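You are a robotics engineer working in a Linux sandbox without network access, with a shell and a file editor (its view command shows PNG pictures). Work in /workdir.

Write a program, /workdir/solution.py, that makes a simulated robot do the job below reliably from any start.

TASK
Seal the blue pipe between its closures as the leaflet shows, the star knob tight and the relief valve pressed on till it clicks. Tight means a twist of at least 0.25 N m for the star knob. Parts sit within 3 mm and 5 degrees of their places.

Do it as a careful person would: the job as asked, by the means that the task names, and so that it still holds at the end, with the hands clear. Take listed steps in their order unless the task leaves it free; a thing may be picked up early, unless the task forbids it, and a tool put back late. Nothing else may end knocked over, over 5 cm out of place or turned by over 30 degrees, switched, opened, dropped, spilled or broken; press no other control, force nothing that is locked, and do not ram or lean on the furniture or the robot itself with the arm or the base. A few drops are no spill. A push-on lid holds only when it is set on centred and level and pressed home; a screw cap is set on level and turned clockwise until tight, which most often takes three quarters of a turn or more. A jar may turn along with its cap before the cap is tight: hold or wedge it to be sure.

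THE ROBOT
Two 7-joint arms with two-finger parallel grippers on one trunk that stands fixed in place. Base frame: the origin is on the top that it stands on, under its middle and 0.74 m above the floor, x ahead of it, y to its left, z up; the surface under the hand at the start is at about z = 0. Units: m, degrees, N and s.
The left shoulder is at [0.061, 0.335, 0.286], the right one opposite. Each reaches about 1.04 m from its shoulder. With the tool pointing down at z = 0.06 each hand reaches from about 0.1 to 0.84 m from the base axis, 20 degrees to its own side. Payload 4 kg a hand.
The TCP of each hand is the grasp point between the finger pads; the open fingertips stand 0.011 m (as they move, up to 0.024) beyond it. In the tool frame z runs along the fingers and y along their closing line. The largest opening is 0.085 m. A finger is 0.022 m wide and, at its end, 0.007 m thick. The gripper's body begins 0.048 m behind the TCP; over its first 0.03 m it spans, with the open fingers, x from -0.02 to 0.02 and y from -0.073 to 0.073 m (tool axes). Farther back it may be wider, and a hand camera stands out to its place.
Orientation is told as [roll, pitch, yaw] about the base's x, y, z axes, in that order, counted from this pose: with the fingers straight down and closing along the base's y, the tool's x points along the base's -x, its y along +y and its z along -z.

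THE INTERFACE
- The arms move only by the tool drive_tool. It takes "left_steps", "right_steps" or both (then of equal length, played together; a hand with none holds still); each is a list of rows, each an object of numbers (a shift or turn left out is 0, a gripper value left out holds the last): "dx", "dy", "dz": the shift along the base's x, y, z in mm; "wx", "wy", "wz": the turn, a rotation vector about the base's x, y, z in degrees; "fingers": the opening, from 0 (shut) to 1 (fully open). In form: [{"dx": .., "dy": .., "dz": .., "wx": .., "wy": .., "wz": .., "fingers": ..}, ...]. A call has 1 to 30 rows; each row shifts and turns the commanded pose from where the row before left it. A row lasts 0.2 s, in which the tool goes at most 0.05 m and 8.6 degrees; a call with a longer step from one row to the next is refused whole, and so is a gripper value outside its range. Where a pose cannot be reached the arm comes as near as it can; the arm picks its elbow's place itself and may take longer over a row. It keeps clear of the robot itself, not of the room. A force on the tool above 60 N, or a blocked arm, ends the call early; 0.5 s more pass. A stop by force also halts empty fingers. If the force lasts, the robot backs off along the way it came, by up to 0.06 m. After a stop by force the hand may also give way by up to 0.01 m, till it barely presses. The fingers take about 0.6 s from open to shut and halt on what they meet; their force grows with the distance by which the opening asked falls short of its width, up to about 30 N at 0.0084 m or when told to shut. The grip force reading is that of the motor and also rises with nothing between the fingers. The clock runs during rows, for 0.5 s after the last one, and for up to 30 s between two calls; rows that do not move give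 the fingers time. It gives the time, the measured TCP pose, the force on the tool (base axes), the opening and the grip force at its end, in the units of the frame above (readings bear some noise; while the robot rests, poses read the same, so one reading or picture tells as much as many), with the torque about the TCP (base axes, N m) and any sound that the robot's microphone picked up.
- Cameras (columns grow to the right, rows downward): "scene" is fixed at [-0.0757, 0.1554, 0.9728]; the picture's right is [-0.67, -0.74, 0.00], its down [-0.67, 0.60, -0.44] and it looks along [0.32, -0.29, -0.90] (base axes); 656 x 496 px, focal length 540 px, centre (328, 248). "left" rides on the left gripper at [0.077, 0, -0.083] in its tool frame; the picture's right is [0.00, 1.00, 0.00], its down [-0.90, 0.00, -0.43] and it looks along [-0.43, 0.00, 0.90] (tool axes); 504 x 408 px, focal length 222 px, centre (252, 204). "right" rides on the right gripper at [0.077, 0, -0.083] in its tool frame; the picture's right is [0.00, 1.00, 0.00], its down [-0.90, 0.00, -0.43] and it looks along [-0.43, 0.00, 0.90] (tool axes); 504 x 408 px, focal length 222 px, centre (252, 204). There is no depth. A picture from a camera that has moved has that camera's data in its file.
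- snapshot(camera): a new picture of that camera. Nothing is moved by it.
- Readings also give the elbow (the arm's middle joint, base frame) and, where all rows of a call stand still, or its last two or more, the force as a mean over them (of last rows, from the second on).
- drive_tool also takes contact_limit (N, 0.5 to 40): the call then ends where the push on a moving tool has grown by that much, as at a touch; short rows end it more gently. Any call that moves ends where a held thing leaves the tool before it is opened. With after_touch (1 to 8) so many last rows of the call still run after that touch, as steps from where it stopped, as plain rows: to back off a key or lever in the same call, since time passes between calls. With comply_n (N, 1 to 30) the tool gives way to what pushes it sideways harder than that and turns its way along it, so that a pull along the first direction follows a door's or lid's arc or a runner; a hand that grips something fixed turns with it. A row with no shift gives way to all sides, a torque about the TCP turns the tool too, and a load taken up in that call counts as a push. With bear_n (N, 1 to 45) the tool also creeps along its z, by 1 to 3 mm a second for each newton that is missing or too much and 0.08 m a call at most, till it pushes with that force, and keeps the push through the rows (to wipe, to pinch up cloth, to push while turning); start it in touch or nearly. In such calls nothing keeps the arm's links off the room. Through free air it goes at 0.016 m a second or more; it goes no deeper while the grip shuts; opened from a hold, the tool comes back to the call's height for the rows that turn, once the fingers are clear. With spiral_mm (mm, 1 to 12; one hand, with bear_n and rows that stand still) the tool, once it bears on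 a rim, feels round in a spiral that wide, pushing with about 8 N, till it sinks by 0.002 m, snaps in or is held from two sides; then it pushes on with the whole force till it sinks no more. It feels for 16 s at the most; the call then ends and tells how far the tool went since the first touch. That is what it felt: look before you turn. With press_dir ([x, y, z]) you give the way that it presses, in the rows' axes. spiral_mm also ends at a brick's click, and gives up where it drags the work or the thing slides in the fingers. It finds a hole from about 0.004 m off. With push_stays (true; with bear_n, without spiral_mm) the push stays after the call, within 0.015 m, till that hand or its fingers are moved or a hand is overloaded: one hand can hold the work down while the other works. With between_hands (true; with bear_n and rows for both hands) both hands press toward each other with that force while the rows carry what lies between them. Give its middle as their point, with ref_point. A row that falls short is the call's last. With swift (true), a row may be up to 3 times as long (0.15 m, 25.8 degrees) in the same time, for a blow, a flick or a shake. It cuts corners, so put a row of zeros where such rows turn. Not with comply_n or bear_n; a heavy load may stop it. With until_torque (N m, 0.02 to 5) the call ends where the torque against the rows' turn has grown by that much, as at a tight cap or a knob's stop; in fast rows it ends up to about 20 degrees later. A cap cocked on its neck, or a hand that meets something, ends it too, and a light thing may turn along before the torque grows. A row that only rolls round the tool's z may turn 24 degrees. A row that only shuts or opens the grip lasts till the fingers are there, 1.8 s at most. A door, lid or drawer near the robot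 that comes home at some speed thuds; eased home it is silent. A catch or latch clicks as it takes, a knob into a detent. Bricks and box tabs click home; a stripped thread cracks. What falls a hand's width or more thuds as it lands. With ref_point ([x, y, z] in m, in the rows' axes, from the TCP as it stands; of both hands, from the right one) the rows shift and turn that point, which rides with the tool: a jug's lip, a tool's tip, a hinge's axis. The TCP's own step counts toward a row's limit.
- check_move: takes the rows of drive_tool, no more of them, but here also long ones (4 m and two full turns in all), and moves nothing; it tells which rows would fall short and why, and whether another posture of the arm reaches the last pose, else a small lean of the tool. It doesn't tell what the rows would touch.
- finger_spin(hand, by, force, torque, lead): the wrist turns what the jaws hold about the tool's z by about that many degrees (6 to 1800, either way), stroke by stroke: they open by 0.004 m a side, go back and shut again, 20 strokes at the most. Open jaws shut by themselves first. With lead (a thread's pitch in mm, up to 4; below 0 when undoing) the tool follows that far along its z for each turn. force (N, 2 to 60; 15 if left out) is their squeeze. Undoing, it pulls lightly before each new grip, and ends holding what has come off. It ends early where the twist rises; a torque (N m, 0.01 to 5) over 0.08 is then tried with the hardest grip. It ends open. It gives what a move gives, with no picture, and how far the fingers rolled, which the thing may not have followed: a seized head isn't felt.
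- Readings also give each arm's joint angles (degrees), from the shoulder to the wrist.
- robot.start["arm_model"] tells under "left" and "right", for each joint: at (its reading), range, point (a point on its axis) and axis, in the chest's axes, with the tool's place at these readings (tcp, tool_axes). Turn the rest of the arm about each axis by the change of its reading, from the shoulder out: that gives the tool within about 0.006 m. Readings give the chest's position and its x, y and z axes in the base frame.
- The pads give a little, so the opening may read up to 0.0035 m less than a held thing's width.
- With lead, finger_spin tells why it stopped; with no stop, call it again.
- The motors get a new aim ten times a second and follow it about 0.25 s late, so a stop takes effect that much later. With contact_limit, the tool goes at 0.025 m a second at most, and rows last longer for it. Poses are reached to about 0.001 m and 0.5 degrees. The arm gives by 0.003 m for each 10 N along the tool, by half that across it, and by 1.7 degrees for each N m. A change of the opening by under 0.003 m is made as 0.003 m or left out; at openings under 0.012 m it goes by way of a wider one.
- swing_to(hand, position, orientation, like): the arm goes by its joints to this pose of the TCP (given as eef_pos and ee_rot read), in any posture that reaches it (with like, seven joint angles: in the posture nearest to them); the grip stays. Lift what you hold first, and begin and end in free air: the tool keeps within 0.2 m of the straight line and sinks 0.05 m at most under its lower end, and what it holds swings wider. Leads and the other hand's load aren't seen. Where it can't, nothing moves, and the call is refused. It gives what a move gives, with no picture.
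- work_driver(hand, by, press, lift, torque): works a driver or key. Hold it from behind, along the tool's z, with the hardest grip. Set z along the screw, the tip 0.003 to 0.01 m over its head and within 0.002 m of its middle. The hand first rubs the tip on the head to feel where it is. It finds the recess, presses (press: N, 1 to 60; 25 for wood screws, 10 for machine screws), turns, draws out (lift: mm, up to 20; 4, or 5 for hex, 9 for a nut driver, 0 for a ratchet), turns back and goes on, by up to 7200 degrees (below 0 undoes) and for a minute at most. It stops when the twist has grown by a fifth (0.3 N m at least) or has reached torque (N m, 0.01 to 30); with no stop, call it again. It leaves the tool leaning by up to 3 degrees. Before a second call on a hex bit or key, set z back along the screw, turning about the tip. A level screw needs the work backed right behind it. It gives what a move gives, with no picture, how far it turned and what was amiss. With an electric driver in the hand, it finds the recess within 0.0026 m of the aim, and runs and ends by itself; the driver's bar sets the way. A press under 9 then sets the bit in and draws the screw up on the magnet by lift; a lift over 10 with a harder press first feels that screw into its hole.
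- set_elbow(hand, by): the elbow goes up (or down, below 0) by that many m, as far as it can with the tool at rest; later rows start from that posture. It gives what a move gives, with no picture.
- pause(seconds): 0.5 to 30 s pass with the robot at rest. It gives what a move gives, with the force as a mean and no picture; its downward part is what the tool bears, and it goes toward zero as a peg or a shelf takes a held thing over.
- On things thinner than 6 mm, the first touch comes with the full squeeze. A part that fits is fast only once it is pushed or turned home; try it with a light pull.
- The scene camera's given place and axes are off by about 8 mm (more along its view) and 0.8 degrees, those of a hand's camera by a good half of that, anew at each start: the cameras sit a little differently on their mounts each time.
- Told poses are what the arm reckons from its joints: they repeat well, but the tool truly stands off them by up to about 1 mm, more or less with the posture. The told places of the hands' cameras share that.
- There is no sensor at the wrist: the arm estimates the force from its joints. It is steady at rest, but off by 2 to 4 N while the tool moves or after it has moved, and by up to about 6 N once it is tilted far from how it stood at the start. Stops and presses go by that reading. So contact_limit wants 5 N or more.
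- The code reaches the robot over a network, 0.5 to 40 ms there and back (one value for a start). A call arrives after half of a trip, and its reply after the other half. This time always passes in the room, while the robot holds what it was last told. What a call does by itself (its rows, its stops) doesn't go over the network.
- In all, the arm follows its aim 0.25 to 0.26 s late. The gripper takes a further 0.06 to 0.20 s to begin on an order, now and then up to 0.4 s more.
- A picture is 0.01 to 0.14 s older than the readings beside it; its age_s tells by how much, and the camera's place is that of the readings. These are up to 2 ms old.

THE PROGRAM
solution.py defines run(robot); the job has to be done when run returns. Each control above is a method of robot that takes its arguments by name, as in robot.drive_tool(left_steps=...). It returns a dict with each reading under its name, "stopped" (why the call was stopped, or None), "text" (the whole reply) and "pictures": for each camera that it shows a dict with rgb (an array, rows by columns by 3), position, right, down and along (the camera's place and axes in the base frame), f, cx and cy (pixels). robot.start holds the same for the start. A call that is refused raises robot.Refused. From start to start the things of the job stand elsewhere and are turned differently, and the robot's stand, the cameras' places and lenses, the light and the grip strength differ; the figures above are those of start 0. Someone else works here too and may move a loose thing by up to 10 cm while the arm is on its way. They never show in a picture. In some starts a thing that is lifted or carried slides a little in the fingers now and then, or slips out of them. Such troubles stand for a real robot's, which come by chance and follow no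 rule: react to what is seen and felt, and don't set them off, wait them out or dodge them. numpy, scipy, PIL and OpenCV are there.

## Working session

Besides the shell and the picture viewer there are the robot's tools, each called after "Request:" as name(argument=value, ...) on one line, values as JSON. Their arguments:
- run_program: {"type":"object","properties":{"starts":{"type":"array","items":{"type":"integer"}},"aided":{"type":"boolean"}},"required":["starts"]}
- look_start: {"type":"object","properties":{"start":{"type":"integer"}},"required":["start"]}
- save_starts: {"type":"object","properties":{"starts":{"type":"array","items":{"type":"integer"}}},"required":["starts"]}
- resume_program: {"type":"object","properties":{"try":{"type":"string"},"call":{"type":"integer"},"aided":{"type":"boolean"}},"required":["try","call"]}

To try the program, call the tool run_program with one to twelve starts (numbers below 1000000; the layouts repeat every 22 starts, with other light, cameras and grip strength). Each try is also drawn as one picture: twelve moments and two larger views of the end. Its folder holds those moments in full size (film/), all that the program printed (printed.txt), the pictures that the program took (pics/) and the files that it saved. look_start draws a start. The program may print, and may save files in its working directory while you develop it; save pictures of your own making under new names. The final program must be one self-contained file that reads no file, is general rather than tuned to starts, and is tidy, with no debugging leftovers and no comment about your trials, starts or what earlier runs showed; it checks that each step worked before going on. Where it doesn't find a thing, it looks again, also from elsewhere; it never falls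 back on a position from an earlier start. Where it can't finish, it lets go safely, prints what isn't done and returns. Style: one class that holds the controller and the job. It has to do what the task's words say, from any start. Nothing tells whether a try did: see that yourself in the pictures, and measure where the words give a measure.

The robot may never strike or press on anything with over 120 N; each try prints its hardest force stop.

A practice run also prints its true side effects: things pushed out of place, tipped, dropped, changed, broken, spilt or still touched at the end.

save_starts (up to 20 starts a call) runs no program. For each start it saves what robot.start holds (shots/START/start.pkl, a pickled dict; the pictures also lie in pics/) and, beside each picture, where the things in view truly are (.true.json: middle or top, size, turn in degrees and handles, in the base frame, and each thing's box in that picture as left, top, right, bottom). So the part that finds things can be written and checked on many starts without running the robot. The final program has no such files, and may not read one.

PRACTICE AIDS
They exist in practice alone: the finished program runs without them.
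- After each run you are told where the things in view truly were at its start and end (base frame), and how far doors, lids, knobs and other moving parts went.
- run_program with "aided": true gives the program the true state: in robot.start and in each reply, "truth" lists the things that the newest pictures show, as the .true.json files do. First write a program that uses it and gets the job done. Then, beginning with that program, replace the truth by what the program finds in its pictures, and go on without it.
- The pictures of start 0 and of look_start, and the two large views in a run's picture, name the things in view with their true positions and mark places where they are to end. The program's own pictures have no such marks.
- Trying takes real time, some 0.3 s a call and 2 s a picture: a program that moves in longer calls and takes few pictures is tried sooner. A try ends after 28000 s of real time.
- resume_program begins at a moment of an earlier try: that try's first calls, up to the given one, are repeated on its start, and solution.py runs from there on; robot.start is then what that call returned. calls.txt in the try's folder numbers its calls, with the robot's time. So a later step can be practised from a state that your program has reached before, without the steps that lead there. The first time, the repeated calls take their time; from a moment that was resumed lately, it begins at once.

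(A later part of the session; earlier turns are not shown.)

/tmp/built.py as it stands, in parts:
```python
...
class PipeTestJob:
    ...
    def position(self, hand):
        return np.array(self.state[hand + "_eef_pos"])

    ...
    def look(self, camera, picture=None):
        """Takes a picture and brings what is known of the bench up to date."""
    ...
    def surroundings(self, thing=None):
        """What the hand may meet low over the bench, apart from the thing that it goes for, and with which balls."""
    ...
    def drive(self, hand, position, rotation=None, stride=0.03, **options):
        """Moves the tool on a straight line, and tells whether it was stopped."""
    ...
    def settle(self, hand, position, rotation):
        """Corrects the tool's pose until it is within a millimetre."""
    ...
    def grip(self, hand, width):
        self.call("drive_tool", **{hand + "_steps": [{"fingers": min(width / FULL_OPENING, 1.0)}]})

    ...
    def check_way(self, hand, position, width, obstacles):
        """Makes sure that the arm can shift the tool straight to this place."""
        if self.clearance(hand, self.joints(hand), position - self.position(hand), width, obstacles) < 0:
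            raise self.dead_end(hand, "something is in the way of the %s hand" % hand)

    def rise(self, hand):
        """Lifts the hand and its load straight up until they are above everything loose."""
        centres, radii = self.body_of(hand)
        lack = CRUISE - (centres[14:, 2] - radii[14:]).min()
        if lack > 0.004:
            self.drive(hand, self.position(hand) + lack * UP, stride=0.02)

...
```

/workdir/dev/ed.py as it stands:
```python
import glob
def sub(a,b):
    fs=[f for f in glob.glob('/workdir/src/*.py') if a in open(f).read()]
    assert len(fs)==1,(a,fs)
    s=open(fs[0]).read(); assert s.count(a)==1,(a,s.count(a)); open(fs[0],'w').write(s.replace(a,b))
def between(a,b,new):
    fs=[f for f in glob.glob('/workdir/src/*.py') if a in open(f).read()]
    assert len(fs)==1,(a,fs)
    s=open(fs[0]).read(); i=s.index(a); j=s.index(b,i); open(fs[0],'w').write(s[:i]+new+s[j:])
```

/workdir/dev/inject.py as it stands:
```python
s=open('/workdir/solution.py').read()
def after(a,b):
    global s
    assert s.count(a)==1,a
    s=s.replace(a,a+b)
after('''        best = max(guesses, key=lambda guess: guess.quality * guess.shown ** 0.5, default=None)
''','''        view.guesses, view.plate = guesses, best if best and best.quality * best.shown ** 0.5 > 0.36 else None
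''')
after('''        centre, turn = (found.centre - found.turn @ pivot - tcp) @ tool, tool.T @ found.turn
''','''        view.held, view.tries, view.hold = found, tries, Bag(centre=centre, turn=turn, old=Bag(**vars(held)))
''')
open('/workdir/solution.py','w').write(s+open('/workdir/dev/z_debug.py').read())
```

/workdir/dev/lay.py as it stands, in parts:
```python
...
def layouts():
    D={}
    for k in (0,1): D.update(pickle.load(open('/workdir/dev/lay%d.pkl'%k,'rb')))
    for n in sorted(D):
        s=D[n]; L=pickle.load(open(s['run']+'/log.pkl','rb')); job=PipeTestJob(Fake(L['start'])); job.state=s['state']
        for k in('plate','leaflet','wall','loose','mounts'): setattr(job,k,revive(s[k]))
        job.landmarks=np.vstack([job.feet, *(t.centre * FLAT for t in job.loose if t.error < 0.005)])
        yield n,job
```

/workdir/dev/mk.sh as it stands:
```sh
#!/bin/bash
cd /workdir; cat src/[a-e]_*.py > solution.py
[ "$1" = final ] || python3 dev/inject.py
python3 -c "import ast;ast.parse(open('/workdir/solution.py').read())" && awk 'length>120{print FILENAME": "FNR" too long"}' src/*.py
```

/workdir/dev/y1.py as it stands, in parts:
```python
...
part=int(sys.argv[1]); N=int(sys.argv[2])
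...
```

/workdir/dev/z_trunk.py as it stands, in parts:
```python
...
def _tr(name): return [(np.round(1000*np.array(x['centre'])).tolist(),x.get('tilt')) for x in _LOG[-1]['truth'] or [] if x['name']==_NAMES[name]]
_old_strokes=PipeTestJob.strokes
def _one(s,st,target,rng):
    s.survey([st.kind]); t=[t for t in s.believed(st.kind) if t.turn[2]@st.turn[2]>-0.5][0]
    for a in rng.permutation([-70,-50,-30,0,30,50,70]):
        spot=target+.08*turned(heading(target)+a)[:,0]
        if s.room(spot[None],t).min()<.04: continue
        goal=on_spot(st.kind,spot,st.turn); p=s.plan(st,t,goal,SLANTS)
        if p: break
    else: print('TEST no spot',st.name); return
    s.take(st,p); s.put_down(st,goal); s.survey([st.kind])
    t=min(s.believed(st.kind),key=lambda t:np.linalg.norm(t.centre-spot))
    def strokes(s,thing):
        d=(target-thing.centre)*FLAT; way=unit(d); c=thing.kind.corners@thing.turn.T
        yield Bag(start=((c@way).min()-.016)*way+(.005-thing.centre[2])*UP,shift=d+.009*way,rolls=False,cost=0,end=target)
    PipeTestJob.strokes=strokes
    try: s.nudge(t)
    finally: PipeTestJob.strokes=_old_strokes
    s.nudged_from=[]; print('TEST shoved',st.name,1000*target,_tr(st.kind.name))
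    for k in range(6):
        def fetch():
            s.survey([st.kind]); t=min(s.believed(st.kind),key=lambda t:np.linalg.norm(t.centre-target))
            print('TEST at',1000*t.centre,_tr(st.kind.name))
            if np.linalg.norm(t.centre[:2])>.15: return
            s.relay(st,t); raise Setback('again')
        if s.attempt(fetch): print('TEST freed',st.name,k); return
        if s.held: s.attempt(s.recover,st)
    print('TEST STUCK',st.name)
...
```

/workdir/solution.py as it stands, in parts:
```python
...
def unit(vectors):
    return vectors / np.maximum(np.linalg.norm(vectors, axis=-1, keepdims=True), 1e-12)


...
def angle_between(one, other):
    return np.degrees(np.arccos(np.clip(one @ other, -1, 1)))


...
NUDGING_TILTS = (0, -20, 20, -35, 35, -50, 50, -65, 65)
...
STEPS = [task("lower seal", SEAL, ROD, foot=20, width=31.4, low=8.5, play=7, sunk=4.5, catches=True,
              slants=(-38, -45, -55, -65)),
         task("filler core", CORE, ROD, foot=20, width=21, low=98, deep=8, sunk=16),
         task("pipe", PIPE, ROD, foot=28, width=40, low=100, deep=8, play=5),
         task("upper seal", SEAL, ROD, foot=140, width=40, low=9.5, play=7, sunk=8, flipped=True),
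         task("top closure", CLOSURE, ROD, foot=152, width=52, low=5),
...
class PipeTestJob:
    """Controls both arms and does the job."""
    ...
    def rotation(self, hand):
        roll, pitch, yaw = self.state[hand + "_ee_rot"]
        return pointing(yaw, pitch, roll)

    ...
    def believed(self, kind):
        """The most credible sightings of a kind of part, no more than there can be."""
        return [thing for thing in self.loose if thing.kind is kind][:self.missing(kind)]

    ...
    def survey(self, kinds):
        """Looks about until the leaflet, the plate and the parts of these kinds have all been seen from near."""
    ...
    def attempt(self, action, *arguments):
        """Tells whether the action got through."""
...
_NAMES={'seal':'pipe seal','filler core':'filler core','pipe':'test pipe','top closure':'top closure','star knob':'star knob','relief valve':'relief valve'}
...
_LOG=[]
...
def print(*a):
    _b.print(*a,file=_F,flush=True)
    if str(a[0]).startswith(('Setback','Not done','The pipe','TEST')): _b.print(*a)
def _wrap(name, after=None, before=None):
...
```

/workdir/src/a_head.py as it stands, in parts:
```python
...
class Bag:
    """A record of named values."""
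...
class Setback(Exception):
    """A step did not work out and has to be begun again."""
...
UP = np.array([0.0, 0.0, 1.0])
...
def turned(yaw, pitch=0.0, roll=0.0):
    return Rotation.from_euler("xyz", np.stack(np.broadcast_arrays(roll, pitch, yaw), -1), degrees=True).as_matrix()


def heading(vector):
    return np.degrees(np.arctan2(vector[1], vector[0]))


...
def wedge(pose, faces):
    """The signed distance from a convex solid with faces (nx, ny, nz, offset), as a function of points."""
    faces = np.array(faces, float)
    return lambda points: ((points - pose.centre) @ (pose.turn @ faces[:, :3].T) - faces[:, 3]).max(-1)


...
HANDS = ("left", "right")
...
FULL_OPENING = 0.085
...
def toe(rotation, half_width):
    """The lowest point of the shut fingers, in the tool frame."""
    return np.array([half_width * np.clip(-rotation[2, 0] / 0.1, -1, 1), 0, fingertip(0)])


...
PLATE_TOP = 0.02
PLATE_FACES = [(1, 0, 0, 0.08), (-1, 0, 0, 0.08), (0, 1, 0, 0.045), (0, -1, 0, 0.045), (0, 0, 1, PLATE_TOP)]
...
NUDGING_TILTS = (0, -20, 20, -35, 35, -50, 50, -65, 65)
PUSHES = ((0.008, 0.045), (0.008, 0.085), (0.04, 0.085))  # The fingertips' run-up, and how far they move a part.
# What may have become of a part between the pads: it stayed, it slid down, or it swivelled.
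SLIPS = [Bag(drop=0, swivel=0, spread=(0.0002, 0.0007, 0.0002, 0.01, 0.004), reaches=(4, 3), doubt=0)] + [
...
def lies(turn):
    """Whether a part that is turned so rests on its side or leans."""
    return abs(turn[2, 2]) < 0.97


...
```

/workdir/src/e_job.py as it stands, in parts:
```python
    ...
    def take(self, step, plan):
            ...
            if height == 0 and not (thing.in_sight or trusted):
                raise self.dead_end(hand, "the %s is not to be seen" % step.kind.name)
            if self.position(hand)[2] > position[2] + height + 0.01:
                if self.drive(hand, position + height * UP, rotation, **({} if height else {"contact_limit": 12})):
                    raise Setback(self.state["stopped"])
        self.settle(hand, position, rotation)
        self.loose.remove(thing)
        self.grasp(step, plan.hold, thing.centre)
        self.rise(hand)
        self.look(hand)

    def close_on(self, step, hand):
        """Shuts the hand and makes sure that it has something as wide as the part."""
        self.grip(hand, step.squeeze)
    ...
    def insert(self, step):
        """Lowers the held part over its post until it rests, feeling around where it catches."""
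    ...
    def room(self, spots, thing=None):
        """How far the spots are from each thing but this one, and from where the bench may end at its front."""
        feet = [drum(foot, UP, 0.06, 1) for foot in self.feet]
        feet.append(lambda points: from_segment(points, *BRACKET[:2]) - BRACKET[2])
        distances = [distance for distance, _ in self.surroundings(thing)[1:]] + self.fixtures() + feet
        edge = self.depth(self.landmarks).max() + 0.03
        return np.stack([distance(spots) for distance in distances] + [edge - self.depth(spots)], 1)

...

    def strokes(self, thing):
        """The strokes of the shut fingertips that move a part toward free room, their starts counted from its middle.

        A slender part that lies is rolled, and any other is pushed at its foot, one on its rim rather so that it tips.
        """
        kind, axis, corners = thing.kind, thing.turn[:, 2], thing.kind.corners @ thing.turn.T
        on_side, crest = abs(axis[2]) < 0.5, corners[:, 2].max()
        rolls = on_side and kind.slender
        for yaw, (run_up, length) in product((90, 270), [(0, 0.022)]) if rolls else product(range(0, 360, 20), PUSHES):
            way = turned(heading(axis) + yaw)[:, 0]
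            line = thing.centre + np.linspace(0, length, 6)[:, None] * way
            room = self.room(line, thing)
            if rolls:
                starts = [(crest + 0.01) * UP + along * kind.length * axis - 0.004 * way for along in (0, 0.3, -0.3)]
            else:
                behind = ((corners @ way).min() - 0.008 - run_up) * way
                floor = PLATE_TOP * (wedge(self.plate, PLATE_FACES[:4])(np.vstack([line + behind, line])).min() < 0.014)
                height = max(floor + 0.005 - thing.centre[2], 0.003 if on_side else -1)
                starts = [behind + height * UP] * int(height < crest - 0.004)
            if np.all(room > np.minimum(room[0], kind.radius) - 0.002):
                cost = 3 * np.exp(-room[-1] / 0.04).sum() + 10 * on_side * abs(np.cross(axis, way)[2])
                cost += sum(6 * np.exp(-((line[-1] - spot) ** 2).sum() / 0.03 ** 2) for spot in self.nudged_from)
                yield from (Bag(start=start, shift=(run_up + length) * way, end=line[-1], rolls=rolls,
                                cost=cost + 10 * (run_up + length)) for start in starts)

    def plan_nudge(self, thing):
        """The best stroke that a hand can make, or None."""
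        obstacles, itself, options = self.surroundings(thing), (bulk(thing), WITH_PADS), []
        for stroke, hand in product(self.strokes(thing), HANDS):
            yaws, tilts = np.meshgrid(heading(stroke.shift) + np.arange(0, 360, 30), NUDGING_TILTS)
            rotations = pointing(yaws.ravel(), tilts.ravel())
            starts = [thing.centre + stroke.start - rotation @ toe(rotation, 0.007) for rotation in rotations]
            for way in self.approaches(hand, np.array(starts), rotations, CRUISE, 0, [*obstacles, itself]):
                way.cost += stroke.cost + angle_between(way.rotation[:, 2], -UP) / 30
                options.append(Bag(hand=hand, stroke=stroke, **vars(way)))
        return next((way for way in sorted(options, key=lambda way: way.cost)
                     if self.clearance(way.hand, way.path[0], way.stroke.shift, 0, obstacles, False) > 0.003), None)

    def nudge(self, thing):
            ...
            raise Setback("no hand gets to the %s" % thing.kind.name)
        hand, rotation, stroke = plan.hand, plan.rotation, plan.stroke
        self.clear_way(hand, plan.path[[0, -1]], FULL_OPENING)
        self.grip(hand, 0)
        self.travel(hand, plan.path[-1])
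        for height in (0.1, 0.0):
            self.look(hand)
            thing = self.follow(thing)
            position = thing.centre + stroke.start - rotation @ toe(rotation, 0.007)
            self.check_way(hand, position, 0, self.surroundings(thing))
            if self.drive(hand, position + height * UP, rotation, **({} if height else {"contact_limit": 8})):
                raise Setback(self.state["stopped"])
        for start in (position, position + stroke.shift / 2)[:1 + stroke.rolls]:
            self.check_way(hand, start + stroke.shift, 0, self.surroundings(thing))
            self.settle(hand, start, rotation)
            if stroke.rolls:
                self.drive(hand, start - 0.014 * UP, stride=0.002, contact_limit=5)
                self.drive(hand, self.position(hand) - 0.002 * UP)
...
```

```bash
cd /workdir; rm -rf /tmp/src_051; cp -r src /tmp/src_051; python3 - <<'EOF'
import sys; sys.path.insert(0,'/workdir/dev')
from ed import *
between('''    def strokes(self, thing):''','''    def plan_nudge(''','''    def strokes(self, thing, way):
        """The strokes of the shut fingertips that move a part this way, with their starts counted from its middle.

        A slender part that lies is rolled. Any other is pushed at its foot, one on its rim rather so that it tips,
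        and as a last resort a flat one is dragged by its top.
        """
        kind, axis, corners = thing.kind, thing.turn[:, 2], thing.kind.corners @ thing.turn.T
        on_side, crest, across = abs(axis[2]) < 0.5, corners[:, 2].max(), abs(np.cross(axis, way)[2])
        above = (crest + 0.01) * UP
        if on_side and kind.slender:
            for along in (0, 0.3, -0.3) if across > 0.999 else ():
                start = above + along * kind.length * axis - 0.004 * way
                yield Bag(starts=[start, start + 0.011 * way], length=0.022, moves=0.022, presses=True, cost=0)
            return
        for run_up, length in PUSHES:
            start = ((corners @ way).min() - 0.008 - run_up) * way
            track = thing.centre + start + np.linspace(0, length, 8)[:, None] * way
            floor = PLATE_TOP * (wedge(self.plate, PLATE_FACES[:4])(track).min() < 0.014)
            height = max(floor + 0.005 - thing.centre[2], 0.003 if on_side else -1)
            if height < crest - 0.004:
                yield Bag(starts=[start + height * UP], length=length, moves=length - run_up, presses=False,
                          cost=10 * length + 10 * on_side * across)
        if not (kind.slender or lies(thing.turn)):
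            yield Bag(starts=[above], length=0.04, moves=0.04, presses=True, cost=DRAG)

    def helpful_strokes(self, thing):
        """The strokes that take a part toward free room, and not back to where it was nudged from."""
        for way in turned(heading(thing.turn[:, 2]) + np.arange(0, 360, 18))[:, :, 0]:
            for stroke in self.strokes(thing, way):
                line = thing.centre + np.linspace(0, stroke.moves, 6)[:, None] * way
                room, stroke.shift, stroke.end = self.room(line, thing), stroke.length * way, line[-1]
                if np.all(room > np.minimum(room[0], thing.kind.radius) - 0.002):
                    stroke.cost += 3 * np.exp(-room[-1] / 0.04).sum()
                    stroke.cost += sum(6 * np.exp(-((stroke.end - spot) ** 2).sum() / 0.03 ** 2)
                                       for spot in self.nudged_from)
                    yield stroke

''')
sub('''PUSHES = ((0.008, 0.045), (0.008, 0.085), (0.04, 0.085))  # The fingertips' run-up, and how far they move a part.
''','''PUSHES = ((0.008, 0.055), (0.008, 0.095), (0.04, 0.125))  # The fingertips' run-up, and their whole way.
DRAG = 4
''')
sub('''product(self.strokes(thing), HANDS):''','''product(self.helpful_strokes(thing), HANDS):''')
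sub('''            starts = [thing.centre + stroke.start - rotation @ toe(rotation, 0.007) for rotation in rotations]
''','''            starts = [thing.centre + stroke.starts[0] - rotation @ toe(rotation, 0.007) for rotation in rotations]
''')
between('''            position = thing.centre + stroke.start - rotation @ toe(rotation, 0.007)
''','''        self.rise(hand)
        self.grip(hand, FULL_OPENING)
        self.look(hand)

    def relay''','''            starts = thing.centre + stroke.starts - rotation @ toe(rotation, 0.007)
            self.check_way(hand, starts[0], 0, self.surroundings(thing))
            if self.drive(hand, starts[0] + height * UP, rotation, **({} if height else {"contact_limit": 8})):
                raise Setback(self.state["stopped"])
        for start in starts:
            self.check_way(hand, start + stroke.shift, 0, self.surroundings(thing))
            self.settle(hand, start, rotation)
            if stroke.presses:
                self.drive(hand, start - 0.014 * UP, stride=0.002, contact_limit=5)
                self.drive(hand, self.position(hand) - 0.002 * UP)
            self.drive(hand, self.position(hand) + stroke.shift, stride=0.002, contact_limit=10)
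            self.drive(hand, self.position(hand) + 0.01 * UP - 0.2 * stroke.shift * (not stroke.presses), stride=0.003)
        self.loose.remove(thing)
        self.nudged_from.append(thing.centre)
        self.search_around = stroke.end
        self.drive(hand, starts[0] + 0.03 * UP)
''')
EOF
grep -n -A42 "def nudge" src/e_job.py; cd dev;  (time timeout 570 python3 y1.py 0 120 > /tmp/y1_0.txt) 2>&1 | grep real & timeout 570 python3 y1.py 1 120 > /tmp/y1_1.txt; wait; cat /tmp/y1_?.txt | awk '{print $3,$4}' | sort | uniq -c; cat /tmp/y1_?.txt | grep -v direct | sort -k3,4
```

```text
432:    def nudge(self, thing):
433-        """Moves a part that no hand can take with the shut fingertips."""
434-        plan = self.plan_nudge(thing)
435-        if not plan:
436-            raise Setback("no hand gets to the %s" % thing.kind.name)
437-        hand, rotation, stroke = plan.hand, plan.rotation, plan.stroke
438-        self.clear_way(hand, plan.path[[0, -1]], FULL_OPENING)
439-        self.grip(hand, 0)
440-        self.travel(hand, plan.path[-1])
441-        for height in (0.1, 0.0):
442-            self.look(hand)
443-            thing = self.follow(thing)
444-            starts = thing.centre + stroke.starts - rotation @ toe(rotation, 0.007)
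445-            self.check_way(hand, starts[0], 0, self.surroundings(thing))
446-            if self.drive(hand, starts[0] + height * UP, rotation, **({} if height else {"contact_limit": 8})):
447-                raise Setback(self.state["stopped"])
448-        for start in starts:
449-            self.check_way(hand, start + stroke.shift, 0, self.surroundings(thing))
450-            self.settle(hand, start, rotation)
451-            if stroke.presses:
452-                self.drive(hand, start - 0.014 * UP, stride=0.002, contact_limit=5)
453-                self.drive(hand, self.position(hand) - 0.002 * UP)
454-            self.drive(hand, self.position(hand) + stroke.shift, stride=0.002, contact_limit=10)
455-            self.drive(hand, self.position(hand) + 0.01 * UP - 0.2 * stroke.shift * (not stroke.presses), stride=0.003)
456-        self.loose.remove(thing)
457-        self.nudged_from.append(thing.centre)
458-        self.search_around = stroke.end
459-        self.drive(hand, starts[0] + 0.03 * UP)
460-        self.rise(hand)
461-        self.grip(hand, FULL_OPENING)
462-        self.look(hand)
463-
464-    def relay(self, step, thing):
465-        """Moves a part that no hand can take straight to its place, if possible to where one can."""
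466-        lying, options = lies(thing.turn) and step.kind.slender, []
467-        slants, turns = (LYING_SLANTS, turned(np.arange(0, 360, 30), 90)) if lying else (SLANTS, [step.turn])
468-        for spot in self.free_spots()[:12] if self.plan(step, thing, None, slants) else ():
469-            for goal in (on_spot(step.kind, spot, turn) for turn in turns):
470-                plan = self.plan(step, thing, goal, slants)
471-                if plan:
472-                    onward = self.plan(step, goal, self.place(step), step.slants)
473-                    cost = 2 * onward.cost if onward else 100 + 10 * self.random.random()
474-                    options.append(Bag(cost=plan.cost + cost, plan=plan, goal=goal, onward=onward))
real	1m55.405s
     19 closure direct
      1 closure ok
     24 knob direct
      3 knob ok
     25 pipe direct
      1 pipe ok
      1 seal FAIL
     22 seal direct
      3 seal ok
      1 valve FAIL
     14 valve direct
      6 valve ok
75 12 closure ok [[103, 17], [103, -23]] 19s
105 17 knob ok [[63, -49], [113, 20]] 24s
31 16 knob ok [[-5, -70], [28, -94]] 23s
41 20 knob ok [[43, -65], [81, -77]] 22s
2 18 pipe ok [[-56, 54], [-137, 28]] 18s
95 6 seal FAIL [[76, -14], [78, 33], [78, 33], [78, 33]] 89s
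102 8 seal ok [[73, 5], [89, -79]] 25s
61 11 seal ok [[88, -32], [58, -69]] 24s
9 18 seal ok [[83, 29], [129, -42]] 29s
25 4 valve FAIL [[-10, -80], [10, -70], [-10, -80], [10, -70], [-10, -80], [10, -70], [-10, -80], [10, -70]] 13s
11 7 valve ok [[110, -26], [117, -46]] 3s
7 19 valve ok [[33, -72], [50, -86]] 2s
76 6 valve ok [[-8, 105], [-8, 127]] 3s
78 3 valve ok [[-13, 86], [-20, 107]] 2s
81 12 valve ok [[-19, 79], [-7, 98]] 2s
93 5 valve ok [[52, -69], [70, -81]] 2s
```

```bash
cd /workdir; cat > dev/z_drag.py <<'EOF'


# ---- test: drag flat parts
DRAG=-20
def _tr(name): return [(np.round(1000*np.array(x['centre'])).tolist(),x.get('tilt')) for x in _LOG[-1]['truth'] or [] if x['name']==_NAMES[name]]
_wrap('plan_nudge',lambda s,r,*a:r and print('TEST stroke',r.stroke.presses,1000*r.stroke.end,'tilt %.0f'%angle_between(r.rotation[:,2],-UP),'lean along %.2f'%(r.rotation[:,2]@unit(r.stroke.shift))))
def _assemble(s,step):
    global NUDGING_TILTS
    rng=np.random.default_rng(int(1e4*abs(s.robot.start['left_eef_pos'][0])))
    for k in (0,3,4,5):
        st=STEPS[k]; s.survey([st.kind]); a=rng.choice([20,35,50]); NUDGING_TILTS=(a,-a)
        t=[t for t in s.believed(st.kind) if t.turn[2]@st.turn[2]>0.5][0]
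        print('TEST before',st.name,t.centre*1000)
        if not s.attempt(s.nudge,t): s.attempt(s.recover,st)
        s.survey([st.kind]); print('TEST after',_tr(st.kind.name))
    raise SystemExit
PipeTestJob.assemble=_assemble
_run2=_run
def _run(robot):
    try: _run2(robot)
    except SystemExit: pass
EOF
dev/mk.sh; cat dev/z_drag.py >> solution.py
```

```text
(no output)
```

Request:
run_program(starts=[1,2,5,8], aided=true)

```text
start 1: the program ran to its end; ended at 163 s after 68 calls; force stops 0; side effects: none; picture: runs/052_start1/film.png
truly, at the start (base frame, m): bottom closure middle [0.179, 0.08, 0.094], turned 104.0 degrees; pipe seal middle [0.166, 0.234, 0.008], turned -52.0 degrees; filler core middle [0.267, 0.328, 0.065], turned -75.0 degrees; test pipe middle [0.185, 0.314, 0.06], turned -52.0 degrees; pipe seal middle [0.204, -0.081, 0.008], turned -112.0 degrees; top closure middle [0.126, -0.164, 0.01], turned -18.0 degrees; star knob middle [0.332, -0.086, 0.012], turned -75.0 degrees; leaflet middle [0.51, 0.09, 0.133], turned -99.0 degrees; reagent bottle middle [0.59, -0.34, 0.078], turned -105.0 degrees; core peg middle [0.267, 0.328, 0.016], turned -75.0 degrees
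truly, at the end (base frame, m): bottom closure middle [0.179, 0.08, 0.094], turned 104.0 degrees; pipe seal middle [0.159, 0.229, 0.008], turned -67.0 degrees; filler core middle [0.267, 0.328, 0.065], turned -75.0 degrees; test pipe middle [0.185, 0.314, 0.06], turned -52.0 degrees; pipe seal middle [0.214, -0.071, 0.008], turned -113.0 degrees; top closure middle [0.095, -0.184, 0.01], turned -18.0 degrees; star knob middle [0.326, -0.048, 0.012], turned -75.0 degrees; relief valve middle [0.246, -0.163, 0.011], turned 29.0 degrees; leaflet middle [0.51, 0.09, 0.133], turned -99.0 degrees; reagent bottle middle [0.59, -0.34, 0.078], turned -105.0 degrees
TEST before lower seal [165.2 233.4   8. ]
TEST stroke True [125.2 232.1   8. ] tilt 20 lean along 0.17
TEST after [([159.0, 229.0, 8.0], 0), ([204.0, -81.0, 8.0], 180)]
TEST before upper seal [203.6 -81.3   8. ]
TEST stroke True [233.9 -55.3   8. ] tilt 35 lean along -0.50
TEST after [([159.0, 229.0, 8.0], 0), ([214.0, -71.0, 8.0], 180)]
TEST before top closure [ 125.7 -163.8   10. ]
TEST stroke True [  91.9 -185.1   10. ] tilt 50 lean along 0.77
TEST after [([95.0, -184.0, 10.0], 0)]
TEST before star knob [331.6 -86.4  11.5]
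TEST stroke True [325.1 -46.9  11.5] tilt 50 lean along -0.00
TEST after [([326.0, -48.0, 12.0], 0)]

start 2: the program ran to its end; ended at 188 s after 83 calls; force stops 0; side effects: none; picture: runs/052_start2/film.png
truly, at the start (base frame, m): bottom closure middle [0.209, 0.013, 0.094], turned -110.0 degrees; pipe seal middle [0.029, 0.245, 0.008], turned 88.0 degrees; filler core middle [0.053, 0.139, 0.065], turned -82.0 degrees; test pipe middle [0.163, 0.208, 0.06], turned 48.0 degrees; pipe seal middle [0.079, -0.102, 0.008], turned -110.0 degrees; top closure middle [-0.008, -0.205, 0.01], turned -102.0 degrees; star knob middle [0.242, -0.171, 0.012], turned -91.0 degrees; relief valve middle [0.147, -0.269, 0.02], turned -102.0 degrees; leaflet middle [0.416, -0.059, 0.133], turned -97.0 degrees; reagent bottle middle [0.54, -0.39, 0.078], turned -105.0 degrees; retain box middle [0.54, -0.57, 0.038], turned -93.0 degrees
truly, at the end (base frame, m): bottom closure middle [0.209, 0.013, 0.094], turned -110.0 degrees; pipe seal middle [0.024, 0.244, 0.008], turned 85.0 degrees; filler core middle [0.053, 0.139, 0.065], turned -82.0 degrees; test pipe middle [0.163, 0.208, 0.06], turned 48.0 degrees; pipe seal middle [0.096, -0.128, 0.008], turned -109.0 degrees; top closure middle [0.03, -0.208, 0.01], turned -102.0 degrees; star knob middle [0.233, -0.179, 0.014], turned -81.0 degrees; relief valve middle [0.147, -0.269, 0.02], turned -102.0 degrees; leaflet middle [0.416, -0.059, 0.133], turned -97.0 degrees; retain box middle [0.54, -0.57, 0.038], turned -93.0 degrees; reagent bottle middle [0.54, -0.39, 0.078], turned -105.0 degrees; core peg middle [0.053, 0.139, 0.016], turned -82.0 degrees
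TEST before lower seal [ 29.4 244.9   8. ]
TEST stroke True [ -8.  230.8   8. ] tilt 50 lean along -0.77
TEST after [([24.0, 244.0, 8.0], 0), ([79.0, -102.0, 8.0], 180)]
TEST before upper seal [  78.9 -102.5    8. ]
TEST stroke True [ 103.9 -133.8    8. ] tilt 20 lean along -0.30
TEST after [([24.0, 244.0, 8.0], 0), ([96.0, -128.0, 8.0], 180)]
TEST before top closure [  -8.6 -205.2   10. ]
TEST stroke True [  31.3 -208.    10. ] tilt 35 lean along -0.29
TEST after [([30.0, -208.0, 10.0], 0)]
TEST before star knob [ 242.2 -170.4   11.5]
TEST stroke True [ 213.6 -198.4   11.5] tilt 35 lean along -0.29
TEST after [([233.0, -179.0, 14.0], 46)]

start 5: the program ran to its end; ended at 163 s after 71 calls; force stops 0; side effects: none; picture: runs/052_start5/film.png
truly, at the start (base frame, m): bottom closure middle [0.172, 0.024, 0.094], turned -76.0 degrees; pipe seal middle [0.035, 0.15, 0.008], turned -109.0 degrees; filler core middle [0.221, 0.171, 0.065], turned -86.0 degrees; test pipe middle [0.158, 0.341, 0.06], turned -49.0 degrees; pipe seal middle [0.058, -0.095, 0.008], turned -60.0 degrees; top closure middle [0.011, -0.196, 0.01], turned 5.0 degrees; star knob middle [0.3, -0.117, 0.012], turned -115.0 degrees; relief valve middle [0.136, -0.115, 0.011], turned 151.0 degrees; leaflet middle [0.43, 0.18, 0.133], turned -102.0 degrees; reagent bottle middle [0.54, -0.39, 0.078], turned -105.0 degrees; core peg middle [0.221, 0.171, 0.016], turned -86.0 degrees
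truly, at the end (base frame, m): bottom closure middle [0.172, 0.024, 0.094], turned -76.0 degrees; pipe seal middle [0.056, 0.182, 0.008], turned -112.0 degrees; filler core middle [0.221, 0.171, 0.065], turned -86.0 degrees; pipe seal middle [0.055, -0.129, 0.008], turned -58.0 degrees; top closure middle [0.047, -0.211, 0.01], turned 6.0 degrees; star knob middle [0.305, -0.141, 0.014], turned -119.0 degrees; relief valve middle [0.136, -0.115, 0.011], turned 151.0 degrees; leaflet middle [0.43, 0.18, 0.133], turned -102.0 degrees; core peg middle [0.221, 0.171, 0.016], turned -86.0 degrees; reagent bottle middle [0.54, -0.39, 0.078], turned -105.0 degrees
TEST before lower seal [ 36.7 147.1   8. ]
TEST stroke True [ 56.3 181.9   8. ] tilt 35 lean along -0.29
TEST after [([56.0, 182.0, 8.0], 0), ([58.0, -95.0, 8.0], 180)]
TEST before upper seal [ 58.7 -96.7   8. ]
TEST stroke True [  53.7 -136.4    8. ] tilt 50 lean along -0.00
TEST after [([56.0, 182.0, 8.0], 0), ([55.0, -129.0, 8.0], 180)]
TEST before top closure [   9.6 -194.9   10. ]
TEST stroke True [  46.2 -211.1   10. ] tilt 50 lean along -0.38
TEST after [([47.0, -211.0, 10.0], 0)]
TEST before star knob [ 301.  -118.6   11.5]
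TEST stroke True [ 313.9 -156.4   11.5] tilt 20 lean along 0.00
TEST after [([305.0, -141.0, 14.0], 43)]

start 8: the program ran to its end; ended at 177 s after 74 calls; force stops 0; side effects: none; picture: runs/052_start8/film.png
truly, at the start (base frame, m): bottom closure middle [0.265, -0.132, 0.094], turned -154.0 degrees; pipe seal middle [0.223, 0.007, 0.008], turned 155.0 degrees; test pipe middle [0.089, 0.216, 0.06], turned -115.0 degrees; pipe seal middle [0.039, -0.196, 0.008], turned -97.0 degrees; top closure middle [0.182, -0.377, 0.01], turned -54.0 degrees; star knob middle [0.263, -0.258, 0.012], turned -111.0 degrees; relief valve middle [0.179, -0.262, 0.02], turned -86.0 degrees; leaflet middle [0.482, -0.092, 0.133], turned -87.0 degrees; reagent bottle middle [0.59, -0.54, 0.078], turned -105.0 degrees; retain box middle [0.59, -0.72, 0.038], turned -93.0 degrees
truly, at the end (base frame, m): bottom closure middle [0.265, -0.132, 0.094], turned -154.0 degrees; pipe seal middle [0.205, -0.023, 0.008], turned 17.0 degrees; test pipe middle [0.089, 0.216, 0.06], turned -115.0 degrees; pipe seal middle [0.039, -0.196, 0.008], turned -97.0 degrees; top closure middle [0.19, -0.417, 0.01], turned -54.0 degrees; star knob middle [0.283, -0.279, 0.014], turned -118.0 degrees; relief valve middle [0.179, -0.262, 0.02], turned -86.0 degrees; leaflet middle [0.482, -0.092, 0.133], turned -87.0 degrees; core peg middle [0.14, 0.079, 0.016], turned -103.0 degrees
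TEST before lower seal [223.1   8.1   8. ]
TEST stroke True [261.9  18.1   8. ] tilt 50 lean along -0.66
TEST after [([205.0, 1.0, 11.0], 169), ([39.0, -196.0, 8.0], 180)]
TEST before upper seal [205.8   0.8   8. ]
TEST stroke True [195.7 -37.9   8. ] tilt 50 lean along 0.66
TEST after [([205.0, -23.0, 8.0], 180), ([39.0, -196.0, 8.0], 180)]
TEST before top closure [ 181.9 -377.6   10. ]
TEST stroke True [ 189.2 -416.9   10. ] tilt 50 lean along 0.38
TEST after [([190.0, -417.0, 10.0], 0)]
TEST before star knob [ 263.9 -258.2   11.5]
TEST stroke True [ 289.8 -288.6   11.5] tilt 20 lean along 0.34
TEST after [([283.0, -279.0, 14.0], 42)]
```

```bash
cd /workdir; python3 - <<'EOF'
import sys; sys.path.insert(0,'/workdir/dev')
from ed import *
sub('''DRAG = 4
''','')
sub('presses=True, cost=DRAG)','presses=True, cost=5)')
s=open('/workdir/dev/z_trunk.py').read()
s=s.replace('PipeTestJob.strokes','PipeTestJob.helpful_strokes').replace("yield Bag(start=((c@way).min()-.016)*way+(.005-thing.centre[2])*UP,shift=d+.009*way,rolls=False,cost=0,end=target)","yield Bag(starts=[((c@way).min()-.016)*way+(.005-thing.centre[2])*UP],shift=d+.009*way,presses=False,cost=0,end=target)")
s=s.replace("def _one(","_wrap('plan_nudge',lambda s,r,*a:r and print('TEST stroke',r.stroke.presses,1000*r.stroke.end,'tilt %.0f'%angle_between(r.rotation[:,2],-UP)))\ndef _one(")
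open('/workdir/dev/z_trunk.py','w').write(s)
EOF
dev/mk.sh; cat dev/z_trunk.py >> solution.py
```

```text
(no output)
```

Request:
run_program(starts=[105,2,1,6], aided=true)

```text
start 105: the program ran to its end; ended at 238 s after 122 calls; force stops 0; side effects: none; picture: runs/053_start105/film.png
truly, at the start (base frame, m): bottom closure middle [0.181, 0.196, 0.094], turned 144.0 degrees; pipe seal middle [-0.037, 0.335, 0.008], turned -122.0 degrees; filler core middle [0.192, 0.355, 0.065], turned -72.0 degrees; test pipe middle [0.122, 0.438, 0.06], turned -61.0 degrees; pipe seal middle [0.149, -0.047, 0.008], turned -91.0 degrees; top closure middle [-0.013, -0.114, 0.01], turned -83.0 degrees; star knob middle [0.09, 0.056, 0.012], turned -80.0 degrees; relief valve middle [0.255, -0.121, 0.011], turned 146.0 degrees; leaflet middle [0.461, 0.255, 0.133], turned -99.0 degrees; reagent bottle middle [0.54, -0.29, 0.078], turned -105.0 degrees
truly, at the end (base frame, m): bottom closure middle [0.181, 0.196, 0.094], turned 144.0 degrees; pipe seal middle [-0.037, 0.335, 0.008], turned -122.0 degrees; filler core middle [0.192, 0.355, 0.065], turned -72.0 degrees; test pipe middle [0.122, 0.438, 0.06], turned -61.0 degrees; pipe seal middle [0.149, -0.047, 0.008], turned -91.0 degrees; top closure middle [0.27, 0.266, 0.01], turned -48.0 degrees; star knob middle [0.048, 0.05, 0.012], turned -98.0 degrees; relief valve middle [0.255, -0.121, 0.011], turned 146.0 degrees; leaflet middle [0.461, 0.255, 0.133], turned -99.0 degrees; core peg middle [0.192, 0.355, 0.016], turned -72.0 degrees
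Setback: the seal is not where it was
TEST stroke False [ 42.5 -72.5  -0. ] tilt 0
TEST shoved top closure [ 42.5 -72.5  -0. ] [([41.0, -68.0, 10.0], 0)]
TEST at [ 40.5 -68.7  10. ] [([41.0, -68.0, 10.0], 0)]
Setback: again
TEST at [270.1 266.   10. ] [([270.0, 266.0, 10.0], 0)]
TEST freed top closure 1
TEST stroke False [55.1 53.8  0. ] tilt 35
TEST shoved star knob [55.1 53.8  0. ] [([48.0, 50.0, 12.0], 0)]
TEST at [48.7 50.3 11.5] [([48.0, 50.0, 12.0], 0)]
Setback: no hand gets to the star knob
TEST at [48.7 50.3 11.5] [([48.0, 50.0, 12.0], 0)]
Setback: no hand gets to the star knob
TEST at [48.7 50.3 11.5] [([48.0, 50.0, 12.0], 0)]
Setback: no hand gets to the star knob
TEST at [48.7 50.3 11.5] [([48.0, 50.0, 12.0], 0)]
Setback: no hand gets to the star knob
TEST at [48.7 50.3 11.5] [([48.0, 50.0, 12.0], 0)]
Setback: no hand gets to the star knob
TEST at [48.7 50.3 11.5] [([48.0, 50.0, 12.0], 0)]
Setback: no hand gets to the star knob
TEST STUCK star knob

start 2: the program ran to its end; ended at 434 s after 198 calls; force stops 0; side effects: none; picture: runs/053_start2/film.png
truly, at the start (base frame, m): bottom closure middle [0.209, 0.013, 0.094], turned -110.0 degrees; pipe seal middle [0.029, 0.245, 0.008], turned 88.0 degrees; filler core middle [0.053, 0.139, 0.065], turned -82.0 degrees; test pipe middle [0.163, 0.208, 0.06], turned 48.0 degrees; pipe seal middle [0.079, -0.102, 0.008], turned -110.0 degrees; top closure middle [-0.008, -0.205, 0.01], turned -102.0 degrees; star knob middle [0.242, -0.171, 0.012], turned -91.0 degrees; relief valve middle [0.147, -0.269, 0.02], turned -102.0 degrees; leaflet middle [0.416, -0.059, 0.133], turned -97.0 degrees; reagent bottle middle [0.54, -0.39, 0.078], turned -105.0 degrees; retain box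 middle [0.54, -0.57, 0.038], turned -93.0 degrees
truly, at the end (base frame, m): bottom closure middle [0.209, 0.013, 0.094], turned -110.0 degrees; pipe seal middle [0.029, 0.245, 0.008], turned 88.0 degrees; filler core middle [0.053, 0.139, 0.065], turned -82.0 degrees; test pipe middle [0.163, 0.208, 0.06], turned 48.0 degrees; pipe seal middle [0.057, -0.033, 0.008], turned -110.0 degrees; top closure middle [0.255, 0.165, 0.01], turned -80.0 degrees; star knob middle [0.054, 0.056, 0.014], turned 51.0 degrees; relief valve middle [0.147, -0.269, 0.02], turned -102.0 degrees; core peg middle [0.053, 0.139, 0.016], turned -82.0 degrees; leaflet middle [0.416, -0.059, 0.133], turned -97.0 degrees
TEST stroke False [ 52.9 -57.3  -0. ] tilt 35
TEST shoved upper seal [ 52.9 -57.3  -0. ] []
TEST at [ 43.1 -56.    8. ] []
TEST stroke False [ 73.  -19.7   8. ] tilt 65
Setback: again
TEST at [ 55.4 -42.    8. ] [([29.0, 245.0, 8.0], 0), ([56.0, -42.0, 8.0], 180)]
Setback: no hand gets to the seal
TEST at [ 55.4 -42.    8. ] [([29.0, 245.0, 8.0], 0), ([56.0, -42.0, 8.0], 180)]
Setback: no hand gets to the seal
TEST at [ 55.4 -42.    8. ] [([29.0, 245.0, 8.0], 0), ([56.0, -42.0, 8.0], 180)]
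Setback: no hand gets to the seal
TEST at [ 55.4 -42.    8. ] [([29.0, 245.0, 8.0], 0), ([56.0, -42.0, 8.0], 180)]
Setback: no hand gets to the seal
TEST at [ 55.4 -42.    8. ] [([29.0, 245.0, 8.0], 0), ([56.0, -42.0, 8.0], 180)]
Setback: no hand gets to the seal
TEST STUCK upper seal
TEST stroke False [ 44.6 -71.2  -0. ] tilt 50
TEST shoved top closure [ 44.6 -71.2  -0. ] [([31.0, -70.0, 10.0], 0)]
TEST at [ 30.5 -69.8  10. ] [([31.0, -70.0, 10.0], 0)]
TEST stroke True [  50.5 -104.4   10. ] tilt 20
Setback: again
TEST at [  50.3 -103.1   10. ] [([50.0, -103.0, 10.0], 0)]
Setback: again
TEST at [255.  165.3  10. ] [([255.0, 165.0, 10.0], 0)]
TEST freed top closure 2
TEST stroke False [47.9 60.3  0. ] tilt 50
TEST shoved star knob [47.9 60.3  0. ] [([44.0, 59.0, 12.0], 0)]
TEST at [44.3 58.4 11.5] [([44.0, 59.0, 12.0], 0)]
TEST stroke True [83.5 50.7 11.5] tilt 50
Setback: again
TEST at [53.5 56.8 15.8] [([54.0, 56.0, 14.0], 46)]
Setback: no hand gets to the star knob
TEST at [53.5 56.8 15.8] [([54.0, 56.0, 14.0], 46)]
Setback: no hand gets to the star knob
TEST at [53.5 56.8 15.8] [([54.0, 56.0, 14.0], 46)]
Setback: no hand gets to the star knob
TEST at [53.5 56.8 15.8] [([54.0, 56.0, 14.0], 46)]
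Setback: no hand gets to the star knob
TEST at [53.5 56.8 15.8] [([54.0, 56.0, 14.0], 46)]
Setback: no hand gets to the star knob
TEST STUCK star knob

start 1: the program ran to its end; ended at 345 s after 165 calls; force stops 0; side effects: none; picture: runs/053_start1/film.png
truly, at the start (base frame, m): bottom closure middle [0.179, 0.08, 0.094], turned 104.0 degrees; pipe seal middle [0.166, 0.234, 0.008], turned -52.0 degrees; filler core middle [0.267, 0.328, 0.065], turned -75.0 degrees; test pipe middle [0.185, 0.314, 0.06], turned -52.0 degrees; pipe seal middle [0.204, -0.081, 0.008], turned -112.0 degrees; top closure middle [0.126, -0.164, 0.01], turned -18.0 degrees; star knob middle [0.332, -0.086, 0.012], turned -75.0 degrees; leaflet middle [0.51, 0.09, 0.133], turned -99.0 degrees; reagent bottle middle [0.59, -0.34, 0.078], turned -105.0 degrees; core peg middle [0.267, 0.328, 0.016], turned -75.0 degrees
truly, at the end (base frame, m): bottom closure middle [0.179, 0.08, 0.094], turned 104.0 degrees; pipe seal middle [0.166, 0.234, 0.008], turned -52.0 degrees; filler core middle [0.267, 0.328, 0.065], turned -75.0 degrees; test pipe middle [0.185, 0.314, 0.06], turned -52.0 degrees; pipe seal middle [0.076, 0.105, 0.008], turned -127.0 degrees; top closure middle [0.118, -0.17, 0.01], turned -17.0 degrees; star knob middle [0.302, 0.144, 0.012], turned 16.0 degrees; relief valve middle [0.246, -0.163, 0.011], turned 29.0 degrees; leaflet middle [0.51, 0.09, 0.133], turned -99.0 degrees; core peg middle [0.267, 0.328, 0.016], turned -75.0 degrees; reagent bottle middle [0.59, -0.34, 0.078], turned -105.0 degrees
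Setback: no hand gets to the seal
Setback: the top closure slipped out of the hand
TEST stroke False [ 60.7 -47.4  -0. ] tilt 35
TEST shoved star knob [ 60.7 -47.4  -0. ] [([59.0, -44.0, 12.0], 0)]
TEST at [ 58.5 -44.2  11.5] [([59.0, -44.0, 12.0], 0)]
TEST stroke False [95.  32.6 11.5] tilt 50
Setback: again
TEST at [96.4 37.5 11.5] [([97.0, 37.0, 12.0], 0)]
TEST stroke False [120.2  -3.   11.5] tilt 20
Setback: again
TEST at [131.1   1.   11.5] [([131.0, 2.0, 12.0], 0)]
Setback: the star knob is not to be seen
TEST at [130.6   1.2  11.5] [([131.0, 2.0, 12.0], 0)]
Setback: the star knob is not to be seen
TEST at [130.6   1.6  11.5] [([131.0, 2.0, 12.0], 0)]
Setback: again
TEST at [302.  143.8  11.5] [([302.0, 144.0, 12.0], 0)]
TEST freed star knob 5

start 6: the program ran to its end; ended at 251 s after 107 calls; force stops 0; side effects: none; picture: runs/053_start6/film.png
truly, at the start (base frame, m): bottom closure middle [0.193, 0.079, 0.094], turned -68.0 degrees; pipe seal middle [0.04, 0.133, 0.008], turned 25.0 degrees; filler core middle [0.246, 0.294, 0.065], turned -119.0 degrees; test pipe middle [0.233, 0.401, 0.06], turned 28.0 degrees; pipe seal middle [0.145, -0.093, 0.008], turned -112.0 degrees; top closure middle [0.13, -0.168, 0.01], turned -104.0 degrees; star knob middle [0.242, -0.108, 0.012], turned -99.0 degrees; relief valve middle [0.335, -0.104, 0.011], turned 68.0 degrees; leaflet middle [0.471, 0.124, 0.133], turned -89.0 degrees; reagent bottle middle [0.59, -0.34, 0.078], turned -105.0 degrees; core peg middle [0.246, 0.294, 0.016], turned -119.0 degrees
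truly, at the end (base frame, m): bottom closure middle [0.193, 0.079, 0.094], turned -68.0 degrees; pipe seal middle [0.04, 0.133, 0.008], turned 25.0 degrees; filler core middle [0.246, 0.294, 0.065], turned -119.0 degrees; test pipe middle [0.233, 0.401, 0.06], turned 28.0 degrees; pipe seal middle [0.067, 0.052, 0.008], turned -75.0 degrees; top closure middle [0.13, -0.168, 0.01], turned -104.0 degrees; star knob middle [0.07, 0.014, 0.012], turned -136.0 degrees; relief valve middle [0.335, -0.104, 0.011], turned 68.0 degrees; leaflet middle [0.471, 0.124, 0.133], turned -89.0 degrees; core peg middle [0.246, 0.294, 0.016], turned -119.0 degrees
TEST stroke False [72.1 29.6  0. ] tilt 35
TEST shoved upper seal [72.1 29.6  0. ] [([40.0, 133.0, 8.0], 0), ([74.0, 35.0, 8.0], 180)]
TEST at [74. 35.  8.] [([40.0, 133.0, 8.0], 0), ([74.0, 35.0, 8.0], 180)]
Setback: no hand gets to the seal
TEST at [74. 35.  8.] [([40.0, 133.0, 8.0], 0), ([74.0, 35.0, 8.0], 180)]
Setback: no hand gets to the seal
TEST at [74. 35.  8.] [([40.0, 133.0, 8.0], 0), ([74.0, 35.0, 8.0], 180)]
Setback: no hand gets to the seal
TEST at [74. 35.  8.] [([40.0, 133.0, 8.0], 0), ([74.0, 35.0, 8.0], 180)]
Setback: no hand gets to the seal
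TEST at [74. 35.  8.] [([40.0, 133.0, 8.0], 0), ([74.0, 35.0, 8.0], 180)]
Setback: no hand gets to the seal
TEST at [74. 35.  8.] [([40.0, 133.0, 8.0], 0), ([74.0, 35.0, 8.0], 180)]
Setback: no hand gets to the seal
TEST STUCK upper seal
TEST no spot top closure
TEST stroke False [75.6 14.6  0. ] tilt 35
TEST shoved star knob [75.6 14.6  0. ] [([70.0, 14.0, 12.0], 0)]
TEST at [69.2 14.7 11.5] [([70.0, 14.0, 12.0], 0)]
Setback: no hand gets to the star knob
TEST at [69.2 14.7 11.5] [([70.0, 14.0, 12.0], 0)]
Setback: no hand gets to the star knob
TEST at [69.2 14.7 11.5] [([70.0, 14.0, 12.0], 0)]
Setback: no hand gets to the star knob
TEST at [69.2 14.7 11.5] [([70.0, 14.0, 12.0], 0)]
Setback: no hand gets to the star knob
TEST at [69.2 14.7 11.5] [([70.0, 14.0, 12.0], 0)]
Setback: no hand gets to the star knob
TEST at [69.2 14.7 11.5] [([70.0, 14.0, 12.0], 0)]
Setback: no hand gets to the star knob
TEST STUCK star knob
```

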